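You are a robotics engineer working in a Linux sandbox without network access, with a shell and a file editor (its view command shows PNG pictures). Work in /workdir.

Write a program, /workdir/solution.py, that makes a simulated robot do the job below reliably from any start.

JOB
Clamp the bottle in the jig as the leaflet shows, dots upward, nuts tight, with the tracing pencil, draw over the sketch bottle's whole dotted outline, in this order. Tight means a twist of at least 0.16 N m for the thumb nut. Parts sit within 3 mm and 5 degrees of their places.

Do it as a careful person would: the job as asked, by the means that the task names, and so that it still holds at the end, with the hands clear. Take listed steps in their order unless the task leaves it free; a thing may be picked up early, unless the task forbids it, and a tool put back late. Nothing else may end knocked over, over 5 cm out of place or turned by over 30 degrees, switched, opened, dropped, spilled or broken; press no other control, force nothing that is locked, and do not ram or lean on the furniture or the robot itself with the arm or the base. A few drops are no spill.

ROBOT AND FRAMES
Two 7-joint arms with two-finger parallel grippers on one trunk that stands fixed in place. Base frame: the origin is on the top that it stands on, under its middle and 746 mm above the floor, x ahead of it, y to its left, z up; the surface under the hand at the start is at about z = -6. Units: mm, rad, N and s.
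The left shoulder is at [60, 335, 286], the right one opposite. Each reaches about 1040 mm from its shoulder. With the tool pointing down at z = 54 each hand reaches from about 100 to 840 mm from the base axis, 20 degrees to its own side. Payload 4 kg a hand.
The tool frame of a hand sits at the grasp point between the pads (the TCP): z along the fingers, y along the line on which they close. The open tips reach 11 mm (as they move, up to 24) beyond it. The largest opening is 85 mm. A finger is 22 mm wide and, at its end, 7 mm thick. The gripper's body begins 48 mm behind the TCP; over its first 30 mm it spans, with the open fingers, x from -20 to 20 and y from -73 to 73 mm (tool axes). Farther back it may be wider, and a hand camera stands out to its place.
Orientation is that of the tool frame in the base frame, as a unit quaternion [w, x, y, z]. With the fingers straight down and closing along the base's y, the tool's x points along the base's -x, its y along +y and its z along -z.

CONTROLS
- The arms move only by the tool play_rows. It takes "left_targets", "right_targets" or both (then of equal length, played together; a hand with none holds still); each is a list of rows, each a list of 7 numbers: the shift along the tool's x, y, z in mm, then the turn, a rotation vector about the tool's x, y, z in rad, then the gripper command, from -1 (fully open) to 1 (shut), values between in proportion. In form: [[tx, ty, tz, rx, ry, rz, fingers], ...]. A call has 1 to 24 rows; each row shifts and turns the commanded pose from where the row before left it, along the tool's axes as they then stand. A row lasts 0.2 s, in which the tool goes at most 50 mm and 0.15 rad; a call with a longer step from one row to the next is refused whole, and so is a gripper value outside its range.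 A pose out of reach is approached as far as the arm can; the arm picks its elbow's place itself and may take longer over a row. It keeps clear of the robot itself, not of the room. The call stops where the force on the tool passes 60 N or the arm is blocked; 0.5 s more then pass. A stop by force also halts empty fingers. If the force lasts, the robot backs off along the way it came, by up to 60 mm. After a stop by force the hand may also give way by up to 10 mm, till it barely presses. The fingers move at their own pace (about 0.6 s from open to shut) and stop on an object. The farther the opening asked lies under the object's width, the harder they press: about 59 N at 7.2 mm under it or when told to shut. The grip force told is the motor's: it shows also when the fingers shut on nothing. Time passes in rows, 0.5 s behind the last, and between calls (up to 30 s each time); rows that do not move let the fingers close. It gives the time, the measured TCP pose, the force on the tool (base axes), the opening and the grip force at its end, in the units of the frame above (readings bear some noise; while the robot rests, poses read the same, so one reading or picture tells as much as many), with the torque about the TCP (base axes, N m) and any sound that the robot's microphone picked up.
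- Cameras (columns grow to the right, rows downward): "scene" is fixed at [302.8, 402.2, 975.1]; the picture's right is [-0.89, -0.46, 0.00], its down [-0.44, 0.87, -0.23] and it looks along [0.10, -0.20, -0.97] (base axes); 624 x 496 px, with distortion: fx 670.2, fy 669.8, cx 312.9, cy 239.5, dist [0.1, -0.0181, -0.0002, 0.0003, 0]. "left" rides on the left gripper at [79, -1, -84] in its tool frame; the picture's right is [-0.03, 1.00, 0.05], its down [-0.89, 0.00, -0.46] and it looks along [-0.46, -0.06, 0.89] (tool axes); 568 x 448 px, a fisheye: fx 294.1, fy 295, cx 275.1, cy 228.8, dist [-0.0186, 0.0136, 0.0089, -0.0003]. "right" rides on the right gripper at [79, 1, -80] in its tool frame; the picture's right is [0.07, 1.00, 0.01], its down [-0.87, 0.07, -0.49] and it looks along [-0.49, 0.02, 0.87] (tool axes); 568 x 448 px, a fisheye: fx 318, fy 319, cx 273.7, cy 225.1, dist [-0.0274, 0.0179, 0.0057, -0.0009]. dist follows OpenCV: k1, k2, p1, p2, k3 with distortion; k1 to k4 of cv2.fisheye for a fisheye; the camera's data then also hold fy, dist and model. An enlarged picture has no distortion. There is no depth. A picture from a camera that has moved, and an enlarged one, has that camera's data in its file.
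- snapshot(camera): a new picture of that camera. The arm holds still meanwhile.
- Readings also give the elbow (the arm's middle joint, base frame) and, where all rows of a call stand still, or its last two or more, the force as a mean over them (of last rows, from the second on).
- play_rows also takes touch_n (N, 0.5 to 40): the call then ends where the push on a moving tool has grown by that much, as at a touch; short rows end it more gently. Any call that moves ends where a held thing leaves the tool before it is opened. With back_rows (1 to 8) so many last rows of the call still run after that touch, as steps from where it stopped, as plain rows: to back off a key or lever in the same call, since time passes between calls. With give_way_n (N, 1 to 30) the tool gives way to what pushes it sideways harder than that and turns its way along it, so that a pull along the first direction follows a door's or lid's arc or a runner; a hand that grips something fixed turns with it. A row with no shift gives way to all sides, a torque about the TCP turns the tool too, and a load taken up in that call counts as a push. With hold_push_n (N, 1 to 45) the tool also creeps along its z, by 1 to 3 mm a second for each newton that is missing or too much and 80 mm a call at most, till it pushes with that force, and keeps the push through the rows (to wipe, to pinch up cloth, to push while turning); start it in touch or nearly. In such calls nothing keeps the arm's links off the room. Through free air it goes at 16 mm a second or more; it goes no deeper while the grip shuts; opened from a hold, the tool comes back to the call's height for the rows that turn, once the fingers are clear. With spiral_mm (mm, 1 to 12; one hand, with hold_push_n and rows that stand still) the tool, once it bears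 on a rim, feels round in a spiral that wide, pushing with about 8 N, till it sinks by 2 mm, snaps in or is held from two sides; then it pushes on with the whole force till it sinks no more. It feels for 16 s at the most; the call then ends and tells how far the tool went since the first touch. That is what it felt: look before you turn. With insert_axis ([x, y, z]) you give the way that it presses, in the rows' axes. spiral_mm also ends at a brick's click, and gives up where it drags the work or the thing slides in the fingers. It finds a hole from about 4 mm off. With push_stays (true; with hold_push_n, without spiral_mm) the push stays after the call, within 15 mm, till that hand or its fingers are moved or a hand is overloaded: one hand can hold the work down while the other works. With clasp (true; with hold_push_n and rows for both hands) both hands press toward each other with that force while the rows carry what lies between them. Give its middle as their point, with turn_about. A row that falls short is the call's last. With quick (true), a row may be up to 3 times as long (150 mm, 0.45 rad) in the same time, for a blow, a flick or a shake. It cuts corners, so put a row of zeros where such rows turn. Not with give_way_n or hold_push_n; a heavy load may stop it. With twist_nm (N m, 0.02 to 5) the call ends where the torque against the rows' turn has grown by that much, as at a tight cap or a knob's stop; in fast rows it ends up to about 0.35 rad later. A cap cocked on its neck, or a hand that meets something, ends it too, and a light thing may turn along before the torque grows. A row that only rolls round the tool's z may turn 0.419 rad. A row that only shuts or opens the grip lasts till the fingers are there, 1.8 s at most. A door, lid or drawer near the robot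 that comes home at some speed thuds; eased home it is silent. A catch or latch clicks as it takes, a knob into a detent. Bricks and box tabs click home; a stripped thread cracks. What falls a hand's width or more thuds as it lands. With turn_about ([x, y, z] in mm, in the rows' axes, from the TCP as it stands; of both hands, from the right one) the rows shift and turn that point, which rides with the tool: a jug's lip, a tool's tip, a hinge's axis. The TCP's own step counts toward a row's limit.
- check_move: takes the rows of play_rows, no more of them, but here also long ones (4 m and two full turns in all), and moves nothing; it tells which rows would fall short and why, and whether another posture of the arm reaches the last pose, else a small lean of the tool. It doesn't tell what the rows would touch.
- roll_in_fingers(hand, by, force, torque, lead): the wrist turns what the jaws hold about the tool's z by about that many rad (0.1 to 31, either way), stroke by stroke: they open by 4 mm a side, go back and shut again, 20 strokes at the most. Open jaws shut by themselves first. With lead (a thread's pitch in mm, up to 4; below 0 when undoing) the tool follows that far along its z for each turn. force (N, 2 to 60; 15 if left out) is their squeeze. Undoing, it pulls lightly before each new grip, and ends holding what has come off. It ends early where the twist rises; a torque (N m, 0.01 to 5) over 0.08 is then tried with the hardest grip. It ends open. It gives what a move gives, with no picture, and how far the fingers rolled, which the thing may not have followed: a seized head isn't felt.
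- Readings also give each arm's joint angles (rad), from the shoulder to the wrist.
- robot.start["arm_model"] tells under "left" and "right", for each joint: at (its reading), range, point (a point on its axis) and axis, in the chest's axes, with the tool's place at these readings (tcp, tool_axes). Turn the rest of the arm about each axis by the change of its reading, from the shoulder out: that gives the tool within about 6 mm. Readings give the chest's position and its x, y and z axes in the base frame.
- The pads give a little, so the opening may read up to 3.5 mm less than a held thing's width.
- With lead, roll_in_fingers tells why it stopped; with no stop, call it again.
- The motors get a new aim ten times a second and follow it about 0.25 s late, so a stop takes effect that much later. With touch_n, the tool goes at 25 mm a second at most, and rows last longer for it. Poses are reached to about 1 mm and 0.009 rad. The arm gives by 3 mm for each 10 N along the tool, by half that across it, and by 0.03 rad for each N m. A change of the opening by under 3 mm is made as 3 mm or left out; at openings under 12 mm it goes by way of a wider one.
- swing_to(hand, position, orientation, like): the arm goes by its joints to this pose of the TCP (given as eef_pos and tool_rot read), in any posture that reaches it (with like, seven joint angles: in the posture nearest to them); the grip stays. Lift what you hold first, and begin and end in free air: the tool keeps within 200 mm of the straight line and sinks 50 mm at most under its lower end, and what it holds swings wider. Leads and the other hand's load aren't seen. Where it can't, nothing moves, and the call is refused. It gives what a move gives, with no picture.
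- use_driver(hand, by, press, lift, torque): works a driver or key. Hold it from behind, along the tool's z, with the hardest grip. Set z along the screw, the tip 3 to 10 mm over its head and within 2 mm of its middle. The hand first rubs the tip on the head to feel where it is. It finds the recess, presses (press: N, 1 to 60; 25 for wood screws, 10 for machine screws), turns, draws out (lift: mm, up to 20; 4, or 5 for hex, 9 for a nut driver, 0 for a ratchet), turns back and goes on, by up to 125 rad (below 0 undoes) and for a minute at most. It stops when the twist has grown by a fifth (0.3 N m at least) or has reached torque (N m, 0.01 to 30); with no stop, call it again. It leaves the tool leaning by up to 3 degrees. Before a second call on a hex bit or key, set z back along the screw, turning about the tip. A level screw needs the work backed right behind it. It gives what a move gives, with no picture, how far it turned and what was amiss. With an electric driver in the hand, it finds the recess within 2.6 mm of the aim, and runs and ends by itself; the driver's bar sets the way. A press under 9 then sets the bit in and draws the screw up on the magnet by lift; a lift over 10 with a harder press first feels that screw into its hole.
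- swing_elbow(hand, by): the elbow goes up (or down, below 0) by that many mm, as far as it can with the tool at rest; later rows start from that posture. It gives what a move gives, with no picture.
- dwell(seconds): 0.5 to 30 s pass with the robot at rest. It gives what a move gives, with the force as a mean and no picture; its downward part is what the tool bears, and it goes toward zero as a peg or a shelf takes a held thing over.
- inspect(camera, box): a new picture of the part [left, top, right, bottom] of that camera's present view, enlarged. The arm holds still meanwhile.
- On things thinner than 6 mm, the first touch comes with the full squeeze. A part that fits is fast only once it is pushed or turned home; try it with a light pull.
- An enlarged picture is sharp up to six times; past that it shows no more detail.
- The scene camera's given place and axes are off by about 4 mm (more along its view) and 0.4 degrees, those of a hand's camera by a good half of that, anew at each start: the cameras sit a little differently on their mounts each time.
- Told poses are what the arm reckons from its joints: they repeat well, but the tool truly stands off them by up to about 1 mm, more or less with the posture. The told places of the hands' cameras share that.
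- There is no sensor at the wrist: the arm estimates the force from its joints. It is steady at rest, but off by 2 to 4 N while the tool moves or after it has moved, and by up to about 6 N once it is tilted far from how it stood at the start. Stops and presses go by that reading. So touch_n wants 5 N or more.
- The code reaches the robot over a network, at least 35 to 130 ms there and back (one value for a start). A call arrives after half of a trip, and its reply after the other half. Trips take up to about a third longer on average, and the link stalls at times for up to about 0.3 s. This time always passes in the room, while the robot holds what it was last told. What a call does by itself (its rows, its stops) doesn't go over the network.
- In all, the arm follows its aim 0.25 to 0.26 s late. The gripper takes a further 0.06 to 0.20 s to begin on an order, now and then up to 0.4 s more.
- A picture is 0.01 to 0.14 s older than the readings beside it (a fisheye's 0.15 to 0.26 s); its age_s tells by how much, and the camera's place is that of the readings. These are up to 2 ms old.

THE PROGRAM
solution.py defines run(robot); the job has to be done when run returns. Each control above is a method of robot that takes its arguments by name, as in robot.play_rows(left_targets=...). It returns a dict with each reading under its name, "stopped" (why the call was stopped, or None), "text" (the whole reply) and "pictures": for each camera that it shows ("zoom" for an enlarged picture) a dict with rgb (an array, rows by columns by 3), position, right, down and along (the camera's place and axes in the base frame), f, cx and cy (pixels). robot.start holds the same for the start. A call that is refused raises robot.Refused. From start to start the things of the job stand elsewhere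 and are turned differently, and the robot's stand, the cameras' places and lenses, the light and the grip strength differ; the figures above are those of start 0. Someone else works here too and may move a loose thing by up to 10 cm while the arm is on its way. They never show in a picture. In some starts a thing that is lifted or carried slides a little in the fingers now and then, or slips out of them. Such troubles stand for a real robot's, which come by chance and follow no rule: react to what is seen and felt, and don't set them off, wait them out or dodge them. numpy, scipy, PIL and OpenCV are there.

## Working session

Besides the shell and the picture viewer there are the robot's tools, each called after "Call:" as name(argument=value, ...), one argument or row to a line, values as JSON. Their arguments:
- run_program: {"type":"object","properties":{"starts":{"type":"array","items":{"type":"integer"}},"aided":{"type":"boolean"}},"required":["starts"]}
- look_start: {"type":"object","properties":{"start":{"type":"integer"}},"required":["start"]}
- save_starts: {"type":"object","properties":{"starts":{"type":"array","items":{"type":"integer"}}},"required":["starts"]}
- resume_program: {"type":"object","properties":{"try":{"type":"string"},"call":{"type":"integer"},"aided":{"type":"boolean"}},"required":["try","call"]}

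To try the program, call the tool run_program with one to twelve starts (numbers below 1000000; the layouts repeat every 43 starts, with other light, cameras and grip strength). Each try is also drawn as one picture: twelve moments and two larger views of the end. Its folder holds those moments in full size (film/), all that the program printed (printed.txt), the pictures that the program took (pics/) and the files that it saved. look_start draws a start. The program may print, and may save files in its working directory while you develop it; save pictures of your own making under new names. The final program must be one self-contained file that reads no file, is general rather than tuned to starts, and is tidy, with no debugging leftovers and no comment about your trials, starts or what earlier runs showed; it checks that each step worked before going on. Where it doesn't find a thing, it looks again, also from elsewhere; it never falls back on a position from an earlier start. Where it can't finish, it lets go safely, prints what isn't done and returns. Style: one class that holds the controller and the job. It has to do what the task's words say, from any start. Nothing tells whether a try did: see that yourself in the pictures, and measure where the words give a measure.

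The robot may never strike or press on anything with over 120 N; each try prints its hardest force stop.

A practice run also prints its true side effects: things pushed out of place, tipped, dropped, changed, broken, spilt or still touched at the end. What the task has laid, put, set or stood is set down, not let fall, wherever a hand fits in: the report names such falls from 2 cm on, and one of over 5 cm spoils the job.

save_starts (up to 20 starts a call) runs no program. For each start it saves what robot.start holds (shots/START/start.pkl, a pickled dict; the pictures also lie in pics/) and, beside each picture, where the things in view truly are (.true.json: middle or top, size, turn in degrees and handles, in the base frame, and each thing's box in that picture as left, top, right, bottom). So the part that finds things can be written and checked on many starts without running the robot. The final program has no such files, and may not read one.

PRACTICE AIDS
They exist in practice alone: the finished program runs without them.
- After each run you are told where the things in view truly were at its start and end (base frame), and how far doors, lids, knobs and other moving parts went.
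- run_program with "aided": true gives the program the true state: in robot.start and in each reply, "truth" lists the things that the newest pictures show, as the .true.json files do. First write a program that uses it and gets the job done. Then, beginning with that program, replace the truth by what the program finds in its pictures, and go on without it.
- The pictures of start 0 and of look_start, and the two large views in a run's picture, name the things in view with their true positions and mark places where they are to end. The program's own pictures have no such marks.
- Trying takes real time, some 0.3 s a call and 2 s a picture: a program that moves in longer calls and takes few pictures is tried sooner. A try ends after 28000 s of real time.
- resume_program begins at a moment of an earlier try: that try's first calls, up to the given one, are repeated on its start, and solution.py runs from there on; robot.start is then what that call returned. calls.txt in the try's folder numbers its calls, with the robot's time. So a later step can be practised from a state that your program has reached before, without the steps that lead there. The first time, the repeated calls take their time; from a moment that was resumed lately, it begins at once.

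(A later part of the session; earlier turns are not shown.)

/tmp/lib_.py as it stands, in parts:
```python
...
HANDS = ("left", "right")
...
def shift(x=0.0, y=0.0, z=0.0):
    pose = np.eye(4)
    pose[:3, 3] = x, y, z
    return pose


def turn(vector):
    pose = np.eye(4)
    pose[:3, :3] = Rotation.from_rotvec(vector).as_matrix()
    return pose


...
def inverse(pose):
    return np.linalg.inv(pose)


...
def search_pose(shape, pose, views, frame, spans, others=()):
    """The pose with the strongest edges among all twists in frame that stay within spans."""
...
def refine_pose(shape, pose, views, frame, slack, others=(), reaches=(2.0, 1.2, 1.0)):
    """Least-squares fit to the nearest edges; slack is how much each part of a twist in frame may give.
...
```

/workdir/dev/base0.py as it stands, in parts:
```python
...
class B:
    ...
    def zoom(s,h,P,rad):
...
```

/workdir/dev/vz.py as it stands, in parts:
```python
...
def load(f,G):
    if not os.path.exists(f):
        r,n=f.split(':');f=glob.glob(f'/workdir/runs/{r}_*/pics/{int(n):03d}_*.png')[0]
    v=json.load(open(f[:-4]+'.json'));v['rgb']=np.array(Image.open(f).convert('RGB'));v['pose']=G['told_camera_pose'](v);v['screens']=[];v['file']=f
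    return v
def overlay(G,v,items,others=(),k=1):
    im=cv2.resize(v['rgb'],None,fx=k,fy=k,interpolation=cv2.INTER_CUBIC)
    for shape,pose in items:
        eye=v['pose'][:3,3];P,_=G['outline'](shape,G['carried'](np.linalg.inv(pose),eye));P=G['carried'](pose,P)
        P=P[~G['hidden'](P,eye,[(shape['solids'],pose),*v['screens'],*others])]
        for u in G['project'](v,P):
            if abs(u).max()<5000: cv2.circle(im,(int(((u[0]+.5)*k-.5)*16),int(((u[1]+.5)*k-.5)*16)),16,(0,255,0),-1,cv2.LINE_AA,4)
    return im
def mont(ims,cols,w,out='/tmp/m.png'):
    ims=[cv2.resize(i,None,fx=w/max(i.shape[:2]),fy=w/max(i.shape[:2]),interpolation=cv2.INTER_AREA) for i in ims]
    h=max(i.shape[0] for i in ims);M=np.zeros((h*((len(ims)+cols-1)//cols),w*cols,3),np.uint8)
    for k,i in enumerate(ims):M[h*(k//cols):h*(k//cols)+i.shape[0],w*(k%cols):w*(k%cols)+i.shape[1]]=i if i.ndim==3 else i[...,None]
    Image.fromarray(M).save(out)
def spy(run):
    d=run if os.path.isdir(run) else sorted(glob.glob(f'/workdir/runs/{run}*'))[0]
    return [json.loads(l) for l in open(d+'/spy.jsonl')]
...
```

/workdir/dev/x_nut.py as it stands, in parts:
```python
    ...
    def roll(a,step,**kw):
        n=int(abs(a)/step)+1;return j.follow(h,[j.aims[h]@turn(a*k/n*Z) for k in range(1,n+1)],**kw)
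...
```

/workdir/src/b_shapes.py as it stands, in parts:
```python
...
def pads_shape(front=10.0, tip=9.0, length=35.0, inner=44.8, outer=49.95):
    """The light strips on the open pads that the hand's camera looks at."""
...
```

```bash
cd /workdir/dev && cat > t.py <<'EOF'
from offplan import *
for d in('026_start3','026_start0'):
  st=pickle.load(open(f'../runs/{d}/nuts.pkl','rb'))
  for h in HANDS:print(d,h,(st['mounts'][h]-st['arms'][h]['mount'])[:3,3])
d='../runs/026_start3';st=pickle.load(open(d+'/nuts.pkl','rb'))
fs=sorted(glob.glob(d+'/pics/*zoom.png'))[:4];ims=[]
for k,h in enumerate(HANDS):
    views=[load(f,G) for f in fs[2*k:2*k+2]];tool=views[0]['pose']@inverse(st['arms'][h]['mount']);pads=pads_shape()
    frame = tool @ shift(10, 0, -8) @ turn(-0.6 * Y)
    seen = search_pose(pads, tool, views, frame, [7, 7, 12, 0, 0, 0])
    seen = search_pose(pads, seen, views, frame, [2, 2, 3, 0, 0, 0])
    seen, support = refine_pose(pads, seen, views, frame, [5, 5, 5, 0.005, 0.001, 0.005], reaches=(1.2, 0.8, 0.6));print(h,support,(inverse(tool)@seen)[:3,3])
    ims+=[overlay(G,v,[(pads,seen)]) for v in views]
mont(ims,4,350)
EOF
python3 t.py; cd ..; python3 dev/show.py 026_start3 17 24; python3 dev/show.py 026_start3 232 238
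```

```text
026_start3 left [0. 0. 0.]
026_start3 right [-3.18  1.11  8.03]
026_start0 left [0. 0. 0.]
026_start0 right [-2.8   0.6   6.22]
left 0.6659993303548919 [0.08 1.43 4.69]
right 1.0 [ 3.16 -1.1  -8.06]
17 # sight belly chock 0.86 [-0.   -0.02 -0.03] [0.   0.   0.01]
18 play_r l touch_n=10.0 t29.7 [95.4,-91.0,58.9] F[-0.2,0.9,0.4] o44.3/0
19 play_r l touch_n=10.0 t33.5 [94.6,-91.2,14.6] F[-0.3,2.3,0.2] o44.3/0
20 play_r l  t34.5 [94.7,-91.1,14.4] F[-0.1,2.4,0.1] o44.3/0
21 dwell l seconds=0.5 t35.6 [94.7,-91.2,14.5] F[-0.1,2.4,0.2] o44.3/0
22 play_r l  t36.8 [94.8,-91.2,14.6] F[0.2,2.4,0.1] o24.1/81
23 dwell l seconds=0.5 t37.9 [94.7,-91.2,14.6] F[0.1,2.3,0.1] o24.1/81
24 play_r l  t39.9 [94.8,-91.6,59.1] F[0.4,1.4,0.3] o24.1/80
232 # sight second thumb nut 0.88 [0.07 0.04 0.23] [ 0.  -0.  -6.3]
233 play_r l touch_n=10.0 t334.6 [320.4,102.4,58.1] F[-0.3,0.9,-0.3] o44.3/0
234 play_r l touch_n=10.0 t337.7 [320.6,102.6,12.3] F[-1.1,1.7,-0.5] o44.3/0
235 play_r l  t338.5 [319.7,103.1,12.6] F[-0.7,2.1,-1.2] o44.6/0
236 dwell l seconds=0.5 t339.6 [319.8,103.0,12.6] F[-0.9,2.0,-1.3] o44.3/0
237 play_r l  t341.3 [320.2,102.0,14.6] F[-0.5,-0.2,4.3] o24.1/74
238 dwell l seconds=0.5 t342.4 [320.2,102.0,14.6] F[-0.5,-0.2,4.3] o24.1/73
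```

View /tmp/m.png

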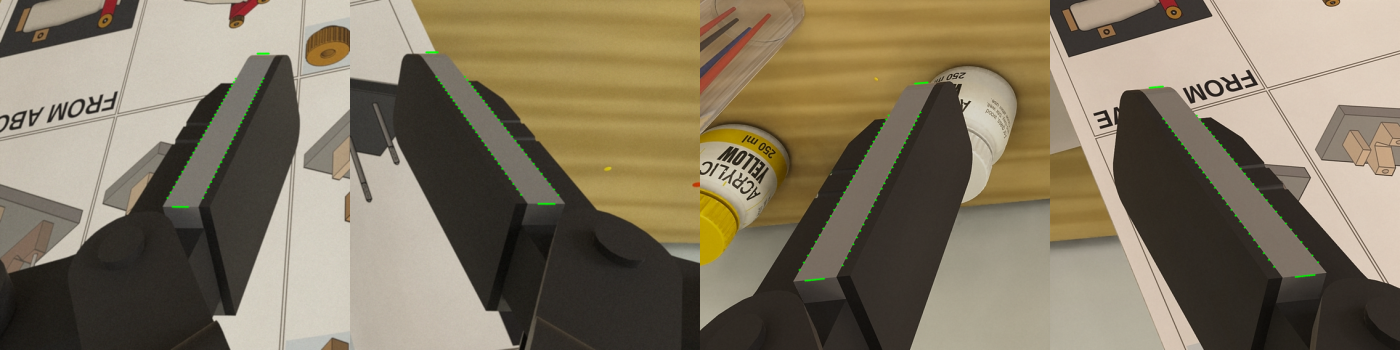

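```bash
cd /workdir/dev && cat > t.py <<'EOF'
from offplan import *
R=[]
for d in sorted(glob.glob('../runs/01[23]_*'))+sorted(glob.glob('../runs/026*')):
  fs=sorted(glob.glob(d+'/pics/*zoom.png'))[:4];s=spy(d)[0]['r']
  for k,h in enumerate(HANDS):
    views=[load(f,G) for f in fs[2*k:2*k+2]];pads=pads_shape()
    tool=shift(*s[h+'_eef_pos']);tool[:3,:3]=Rotation.from_quat(np.roll(s[h+'_tool_rot'],-1)).as_matrix()
    frame = tool @ shift(10, 0, -8) @ turn(-0.6 * Y)
    seen = search_pose(pads, tool, views, frame, [7, 7, 12, 0, 0, 0])
    seen = search_pose(pads, seen, views, frame, [2, 2, 3, 0, 0, 0])
    seen, support = refine_pose(pads, seen, views, frame, [5, 5, 5, 0.005, 0.001, 0.005], reaches=(1.2, 0.8, 0.6));R.append([support,*(inverse(tool)@seen)[:3,3]])
R=np.array(R);print(np.sort(R[:,0]));print(R[:,1:].std(0),abs(R[:,1:]).max(0))
EOF
python3 t.py
```

```text
[0.54 0.6  0.67 0.67 0.67 0.67 0.67 0.68 0.71 0.74 0.75 0.82 0.83 0.85 0.85 0.86 0.89 0.89 0.9  0.92 0.94 0.97 0.97 0.97 0.98 0.98 0.98 0.98 0.99 0.99 0.99 0.99 0.99 0.99 0.99 1.   1.   1.   1.
 1.   1.   1.   1.   1.   1.   1.   1.   1.   1.   1.   1.   1.   1.   1.   1.   1.  ]
[1.83 1.33 3.72] [ 3.93  2.8  11.53]
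```

```bash
cd /workdir && ls . src dev && wc -l src/*
```

```text
.:
dev
pics
runs
shots
solution.py
src
start0

dev:
__pycache__
base0.py
build.sh
exp_head.py
lay.py
mont.py
offplan.py
parfit.py
rel.py
show.py
spy.py
t.py
t_hold.py
timing.py
track.py
vz.py
x_fine.py
x_job.py
x_multi.py
x_nut.py
x_room.py
x_settle.py
x_survey.py

src:
a_geometry.py
b_shapes.py
c_fit.py
e_arm.py
f_robot.py
g_plan.py
h_look.py
i_job.py
  130 src/a_geometry.py
  220 src/b_shapes.py
  124 src/c_fit.py
  129 src/e_arm.py
  128 src/f_robot.py
  186 src/g_plan.py
   70 src/h_look.py
  181 src/i_job.py
 1168 total
```

```bash
cd /workdir && cat src/a_geometry.py src/b_shapes.py
```

```text
"""Builds the sketching jig, clamps the bottle in it and traces the bottle's dotted outline.

Lengths are in mm and angles in rad. A pose is a 4 x 4 matrix in the base frame.
"""
import itertools
from functools import lru_cache

import cv2
import numpy as np
from scipy import ndimage
from scipy.spatial import ConvexHull, cKDTree
from scipy.spatial.transform import Rotation

HANDS = ("left", "right")
X, Y, Z = np.eye(3)


# ---------------------------------------------------------------- poses and cameras

def shift(x=0.0, y=0.0, z=0.0):
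    pose = np.eye(4)
    pose[:3, 3] = x, y, z
    return pose


def turn(vector):
    pose = np.eye(4)
    pose[:3, :3] = Rotation.from_rotvec(vector).as_matrix()
    return pose


def flat_pose(x, y, z, yaw):
    return shift(x, y, z) @ turn(yaw * Z)


def pointing_down(x, y, z, yaw):
    """A tool pose with the fingers down and the camera's side toward yaw."""
    return flat_pose(x, y, z, yaw) @ turn(np.pi * X)


def wrapped(angle):
    return (angle + np.pi) % (2 * np.pi) - np.pi


def inverse(pose):
    return np.linalg.inv(pose)


def carried(pose, points):
    return np.asarray(points, float) @ pose[:3, :3].T + pose[:3, 3]


def yaw_of(pose):
    return np.arctan2(pose[1, 0], pose[0, 0])


def level(pose):
    """The frame at a pose's place that has its yaw and no tilt."""
    return flat_pose(*pose[:3, 3], yaw_of(pose))


def rotation_vector(pose):
    return Rotation.from_matrix(pose[:3, :3]).as_rotvec()


def gap(a, b):
    """Distance and angle between two poses."""
    return norm(a[:3, 3] - b[:3, 3]), norm(rotation_vector(inverse(a) @ b))


def norm(v):
    return np.linalg.norm(v, axis=-1)


def unit(v):
    return v / (norm(v)[..., None] + 1e-12)


def nudged(pose, frame, twist):
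    """The pose after a shift and a turn given in the axes, and about the origin, of frame."""
    return frame @ shift(*twist[:3]) @ turn(twist[3:]) @ inverse(frame) @ pose


def told_camera_pose(picture):
    pose = shift(*picture["position"])
    axes = np.column_stack([picture["right"], picture["down"], picture["along"]])
    pose[:3, :3] = Rotation.from_matrix(axes).as_matrix()
    return pose


def project(view, points):
    """Pixels of base-frame points in a view (a picture that carries its camera's pose)."""
    p = (points - view["pose"][:3, 3]) @ view["pose"][:3, :3]
    k = view.get("dist")
    if view.get("model") == "fisheye":
        r = norm(p[..., :2]) + 1e-9
        t = np.minimum(np.arctan2(r, p[..., 2]), 1.6)
        t2 = t * t
        xy = p[..., :2] * (t * (1 + t2 * (k[0] + t2 * (k[1] + t2 * (k[2] + t2 * k[3])))) / r)[..., None]
    else:
        xy = np.clip(p[..., :2] / np.maximum(p[..., 2:], 1e-3), -20, 20)
        if k is not None:
            r2 = np.minimum((xy * xy).sum(-1, keepdims=True), 1.5)
            xy = xy * (1 + r2 * (k[0] + r2 * (k[1] + r2 * k[4])))
    return xy * [view["f"], view.get("fy", view["f"])] + [view["cx"], view["cy"]]


def in_picture(view, pixels, margin=2):
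    height, width = view["rgb"].shape[:2]
    return ((pixels > margin) & (pixels < [width - 1 - margin, height - 1 - margin])).all(-1)


def sight_lines(view, pixels):
    """Unit rays through pixels of an undistorted view."""
    xy = (np.asarray(pixels, float) - [view["cx"], view["cy"]]) / view["f"]
    return unit(np.concatenate([xy, np.ones_like(xy[..., :1])], -1)) @ view["pose"][:3, :3].T


def sample(image, pixels):
    pixels = pixels.astype(np.float32)
    return cv2.remap(image, pixels[..., 0], pixels[..., 1], cv2.INTER_LINEAR, borderMode=cv2.BORDER_REPLICATE)


def tones(view, blur):
    """The smoothed logarithm of a view's colours, in which contrast doesn't depend on the light."""
    blur = round(float(2 ** (round(2 * np.log2(max(blur, 0.7))) / 2)), 2)
    store = view.setdefault("tones", {})
    if blur not in store:
        store[blur] = np.log(cv2.GaussianBlur(view["rgb"].astype(np.float32), (0, 0), blur) + 30)
    return store[blur]


# ---------------------------------------------------------------- shapes of the kit and of the hand
# A shape has sampled edges, round surfaces whose silhouette depends on the eye, and convex solids.
# Its frame lies under its middle, with x along its length.

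JIG, BELLY_CHOCK, NECK_CHOCK, BAR = "jig base", "belly chock", "neck chock", "clamp bar"
BOTTLE, REST, PENCIL, PENCIL_BLOCK = "sketch bottle", "bottle rest", "tracing pencil", "pencil block"
NUTS, LEAFLET = ("first thumb nut", "second thumb nut"), "leaflet"
NUT_SIDES = dict(zip(NUTS, (1, -1)))

HOLE_OFFSET = 37.0
PLATE_END, PLATE_SIDE, PLATE_TOP, PEG_TOP, STUD_TOP = 115.0, 60.0, 20.0, 42.2, 100.2
PEG_X, STUD_X, STOP_X = 44.0, -65.0, 83.5
NUT_HEIGHT, BLOCK_HEIGHT, PENCIL_IN_BLOCK, BOTTLE_IN_REST = 14.0, 46.0, 12.0, 38.5
BOTTLE_IN_JIG, BAR_IN_JIG, NUT_IN_JIG, THREAD_TOP = 60.5, 60.5, 84.3, 90.5
# The bottle's frame lies on its axis, with x toward its bottom and z toward the dots.
BOTTLE_NECK = [(-82.7, 0), (-82.7, 14.1), (-80.7, 14.8), (-76, 14.4), (-50, 14.9)]
BOTTLE_BODY = [(-50, 14.9), (-47, 17.7), (-42.5, 19.1), (-5, 23.9), (10, 26.2), (20, 26.2), (32, 25.9), (58, 25.9),
               (68, 26.2), (74, 25.9), (78.5, 24.5), (81.5, 19), (82, 14), (82, 0)]
PAD_LENGTH, PAD_WIDTH, PAD_THICKNESS = 37.5, 22.0, 7.0
HAND_CORNERS = [(x, side * y, z) for x, y, z in ((102, 17, -76), (20, 70, -66), (-20, 70, -66)) for side in (-1, 1)]


def hull(points):
    return np.unique(ConvexHull(np.asarray(points, float)).equations.round(5), axis=0)


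def segment(a, b, spacing=1.5):
    a, b = np.asarray(a, float), np.asarray(b, float)
    count = int(np.clip(norm(b - a) / spacing, 2, 60))
    inset = min(1.5 / norm(b - a), 0.3)
    points = a + np.outer(np.linspace(inset, 1 - inset, count), b - a)
    return np.hstack([points, np.tile(unit(b - a), (count, 1))])


def circle(centre, radius, count):
    angles = np.linspace(0, 2 * np.pi, count, endpoint=False)
    out = np.outer(np.cos(angles), X) + np.outer(np.sin(angles), Y)
    return np.hstack([centre + radius * out, np.cross(Z, out)])


def prism(profile, near, far, pieces=None, spacing=1.5):
    """A polygon in x and z, drawn out along y; pieces are its convex parts."""
    edges = []
    for (x0, z0), (x1, z1) in zip(profile, profile[1:] + profile[:1]):
        edges += [segment((x0, y, z0), (x1, y, z1), spacing) for y in (near, far)]
        edges.append(segment((x0, near, z0), (x0, far, z0), spacing))
    solids = [hull([(x, y, z) for x, z in piece for y in (near, far)]) for piece in pieces or [profile]]
    return dict(edges=edges, solids=solids)


def block(x0, x1, y0, y1, z0, z1, spacing=1.5):
    return prism([(x0, z0), (x1, z0), (x1, z1), (x0, z1)], y0, y1, spacing=spacing)


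def lathe(frame, profile, spacing=1.5):
    """A round body along the z of frame; profile lists heights and radii, from bottom to top."""
    heights, radii = np.transpose(profile)
    at = np.arange(heights[0] + spacing / 2, heights[-1], spacing)
    slope = (np.interp(at + 0.1, heights, radii) - np.interp(at - 0.1, heights, radii)) / 0.2
    creases = []
    for below, (height, radius), above in zip(profile, profile[1:], profile[2:]):
        ring = circle(height * Z, radius, max(12, int(2 * np.pi * radius / spacing)))
        out = np.cross(ring[:, 3:], Z)
        normals = [(height - below[0]) * out - (radius - below[1]) * Z, (above[0] - height) * out - (above[1] - radius) * Z]
        creases.append(np.stack([carried(frame, ring[:, :3]), *[v @ frame[:3, :3].T for v in (ring[:, 3:], *normals)]], 1))
    skin = np.vstack([circle(h * Z, r, 12)[:, :3] for h, r in profile])
    return dict(rounds=[(frame, at, np.interp(at, heights, radii), slope)], creases=creases,
                solids=[hull(carried(frame, skin))], skin=[carried(frame, skin)])


def rims(*circles):
    return dict(edges=[circle(*c) for c in circles])


def assemble(*pieces, radius=50.0, vague=0.25):
    """One shape of several pieces; vague is how closely, in mm, real edges follow it."""
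    def joined(key):
        return [item for piece in pieces for item in piece.get(key, [])]

    edges = np.vstack([np.zeros((0, 6)), *joined("edges")])
    return dict(edges=edges, creases=np.vstack([np.zeros((0, 4, 3)), *joined("creases")]), rounds=joined("rounds"),
                solids=joined("solids"), skin=np.vstack([edges[::3, :3], *joined("skin")]), radius=radius, vague=vague)


def notched_block(width, height, mouth, depth, bore, notch_up):
    """A chock or the clamp bar: a block with a V notch and a hole at each end."""
    floor, level = mouth - depth, height - depth
    half = [(46, 0), (46, height), (mouth, height), (floor, level)]
    profile = half + [(-x, z) for x, z in reversed(half)]
    pieces = [[(-46, 0), (46, 0), (46, level), (-46, level)], half + [(floor, 0)],
              [(-x, z) for x, z in half + [(floor, 0)]]]
    if not notch_up:
        profile, *pieces = [[(x, height - z) for x, z in p] for p in (profile, *pieces)]
    holes = rims(*[((x, 0, height), bore / 2, 30) for x in (-HOLE_OFFSET, HOLE_OFFSET)])
    return dict(assemble(prism(profile, -width / 2, width / 2, pieces), holes), width=width, height=height)


def pin_pair(x, top, radius):
    """The pegs or the studs, as pieces."""
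    profile = [(PLATE_TOP, radius), (top - 2, radius), (top, 0.68 * radius), (top, 0)]
    return [lathe(shift(x, y), profile, (top - PLATE_TOP) / 30) for y in (-HOLE_OFFSET, HOLE_OFFSET)] + [
        rims(*[((x, y, z), r, 20) for y in (-HOLE_OFFSET, HOLE_OFFSET) for z, r in profile[::2]])]


def jig_shape():
    return assemble(block(-PLATE_END, PLATE_END, -PLATE_SIDE, PLATE_SIDE, 4, PLATE_TOP - 0.8, 4),
                    block(STOP_X, 95.5, -20, 20, PLATE_TOP, 55.7),
                    *pin_pair(PEG_X, PEG_TOP, 4), *pin_pair(STUD_X, STUD_TOP, 3), radius=130.0)


def tip_reach(opening):
    """How far the finger tips reach beyond the TCP."""
    return np.sqrt(57.15 ** 2 - (opening / 2 - 5.2) ** 2) - 32.7


@lru_cache(maxsize=None)
def hand_solids(opening):
    """Convex parts of the hand in the tool frame: pads, fingers, links and palm, then what lies behind the lens."""
    tip, pad = tip_reach(opening), opening / 2

    def part(x0, x1, section):
        return hull([(x, y, z) for x in (x0, x1) for y, z in section])

    def pair(half, section):
        return [part(-half, half, [(side * y, z) for y, z in section]) for side in (-1, 1)]

    def box(y0, y1, z0, z1):
        return list(itertools.product((y0, y1), (z0, z1)))

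    return (pair(PAD_WIDTH / 2, box(pad, pad + PAD_THICKNESS, tip - PAD_LENGTH, tip))
            + pair(8, box(pad + PAD_THICKNESS, pad + 14.5, tip - 42, tip - 6))
            + pair(20, [(pad + 1, tip - 40), (pad + 8, tip - 37.5), (pad + 30, tip - 45), (pad + 34, tip - 53),
                        (70, tip - 92), (68, tip - 106), (35, -100), (6, -82)])
            + [part(-20, 20, [(-22, -48), (22, -48), (-43, -80), (43, -80)]),
               part(-38, 38, box(-43, 43, -160, -78)), part(-62, 0, box(-21, 21, -128, -86)),
               part(40, 102, box(-17, 17, -125, -76)), part(0, 82, box(-46, 46, -180, -136)),
               part(-44, 44, box(-44, 44, -350, -160))])


@lru_cache(maxsize=None)
def blocking_poses(side, play=3.5):
    """Tool poses in the jig's frame, with costs, in which shut fingers keep the base from turning with the nut on a side."""
    tip = tip_reach(0)
    fingers = [(sx * x, sy * y, z) for x, y, end in ((PAD_WIDTH / 2, PAD_THICKNESS, tip), (8, 14.5, tip - 6))
               for sx in (-1, 1) for sy in (-1, 1) for z in np.arange(end, tip - 40, -1.5)]
    stations = [(0.04 * (98 - x), shift(x, -PLATE_SIDE)) for x in (98, 65, 25)]
    stations.append((5.0, flat_pose(-side * PLATE_END, -side * 47, 0, -side * np.pi / 2)))
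    leans = [0 * Z] + [lean * carried(turn(a * Z), X) for lean in (0.3, 0.6, 0.85) for a in np.arange(12) * np.pi / 6]
    poses = []
    for lean, spin in itertools.product(leans, np.arange(6) * np.pi / 3):
        tool = turn(lean) @ pointing_down(0, 0, 0, spin)
        points = carried(tool, fingers)
        low = points[points[:, 2] < points[:, 2].min() + PLATE_TOP - 5]
        tool = shift(-low[:, 0].mean(), -play - low[:, 1].max(), 6 - low[:, 2].min()) @ tool
        poses += [(cost + 4 * abs(norm(lean) - 0.3), station @ tool) for cost, station in stations]
    return sorted(poses, key=lambda option: option[0])


def pads_shape(front=10.0, tip=9.0, length=35.0, inner=44.8, outer=49.95):
    """The light strips on the open pads that the hand's camera looks at."""
    edges = []
    for y0, y1 in ((inner, outer), (-inner, -outer)):
        edges += [segment((front, y, tip - length), (front, y, tip - 6), 1.0) for y in (y0, y1)]
        edges += [segment((front, y0, z), (front, y1, z), 0.4) for z in (tip - length, tip)]
    return assemble(dict(edges=edges), vague=0.15)


def pencil_shape(low=34.5, high=73.0, end=110.5, sleeve=8.4, body=3.8, cone=16.0):
    """Its frame lies at its tip, with z along it."""
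    return assemble(lathe(np.eye(4), [(0, 0), (0, 0.5), (cone, body), (low, body)], 1.0),
                    lathe(np.eye(4), [(low, body), (low, sleeve), (high, sleeve)], 1.0), rims((high * Z, sleeve, 50)),
                    lathe(np.eye(4), [(high, body), (end, body), (113, 0)], 1.0), radius=60.0)


def rest_shape():
    """The bottle's rest, in the frame of the bottle that lies in it."""
    return assemble(block(-84, 66, -36, 36, -BOTTLE_IN_REST, -33), block(-76, -58, -36, 36, -33, -5),
                    block(36, 60, -36, 36, -33, -12))


def leaflet_shape():
    """The most room that the leaflet and its prop take; the frame lies at the middle of its foot, y pointing back."""
    slices = [segment((x, 0, 0), (x, 145, 290), 5) for x in np.linspace(-232, 232, 20)]
    slices += [segment((x, 145, 290), (x, 215, 0), 5) for x in (-232, 0, 232)]
    return assemble(dict(edges=[*slices, segment((-232, 145, 290), (232, 145, 290), 5)]))


def gripped(shape, width, tips, spins=2, offsets=(0,), rolls=(0,)):
    """A shape with the ways to take it: its width between the pads, and the height of the finger tips on it.

    A grip is a tool pose in the shape's frame with a cost, which is least for a plain one.
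    """
    grips = []
    for lean, roll, along, spin in itertools.product((0, 0.15, -0.15, 0.3, -0.3, 0.45, -0.45), rolls, offsets, range(spins)):
        pose = (turn(roll * X) @ flat_pose(along, 0, tips + 0.4 * PAD_WIDTH * abs(lean), 2 * np.pi * spin / spins)
                @ turn(lean * Y) @ pointing_down(0, 0, tip_reach(width), 0))
        grips.append((40 * np.hypot(lean, roll) + 0.25 * abs(along - offsets[0]), pose))
    return dict(shape, width=width, grips=sorted(grips, key=lambda grip: grip[0]))


def nut_shape():
    return assemble(lathe(np.eye(4), [(4, 11.8), (NUT_HEIGHT, 11.8)]),
                    rims((NUT_HEIGHT * Z, 11.6, 70), (4 * Z, 11.7, 50), (NUT_HEIGHT * Z, 3.8, 40)), radius=12.0)


SHAPES = {
    JIG: jig_shape(),
    BELLY_CHOCK: gripped(notched_block(24, 30, 26.8, 21.7, 8.7, True), 24, 4, offsets=(0, -16, 16)),
    NECK_CHOCK: gripped(notched_block(22, 40, 21.5, 18, 6.8, True), 22, 13, offsets=(0, -16, 16)),
    BAR: gripped(notched_block(22, 24, 21.5, 17, 7.0, False), 22, 15, offsets=(0, -16, 16)),
    BOTTLE: gripped(assemble(*[lathe(turn(np.pi / 2 * Y), part) for part in (BOTTLE_NECK, BOTTLE_BODY)],
                             radius=85.0, vague=0.4), 52, -15, offsets=(12, 0), rolls=(0, -0.2, 0.2, -0.4, 0.4)),
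    PENCIL: gripped(pencil_shape(), 17, 47, spins=16),
    **dict.fromkeys(NUTS, gripped(nut_shape(), 24, 3.5, spins=16)),
    PENCIL_BLOCK: assemble(block(-25, 25, -25, 25, 0, BLOCK_HEIGHT), radius=35.0),
    REST: rest_shape(),
    LEAFLET: leaflet_shape(),
}
```

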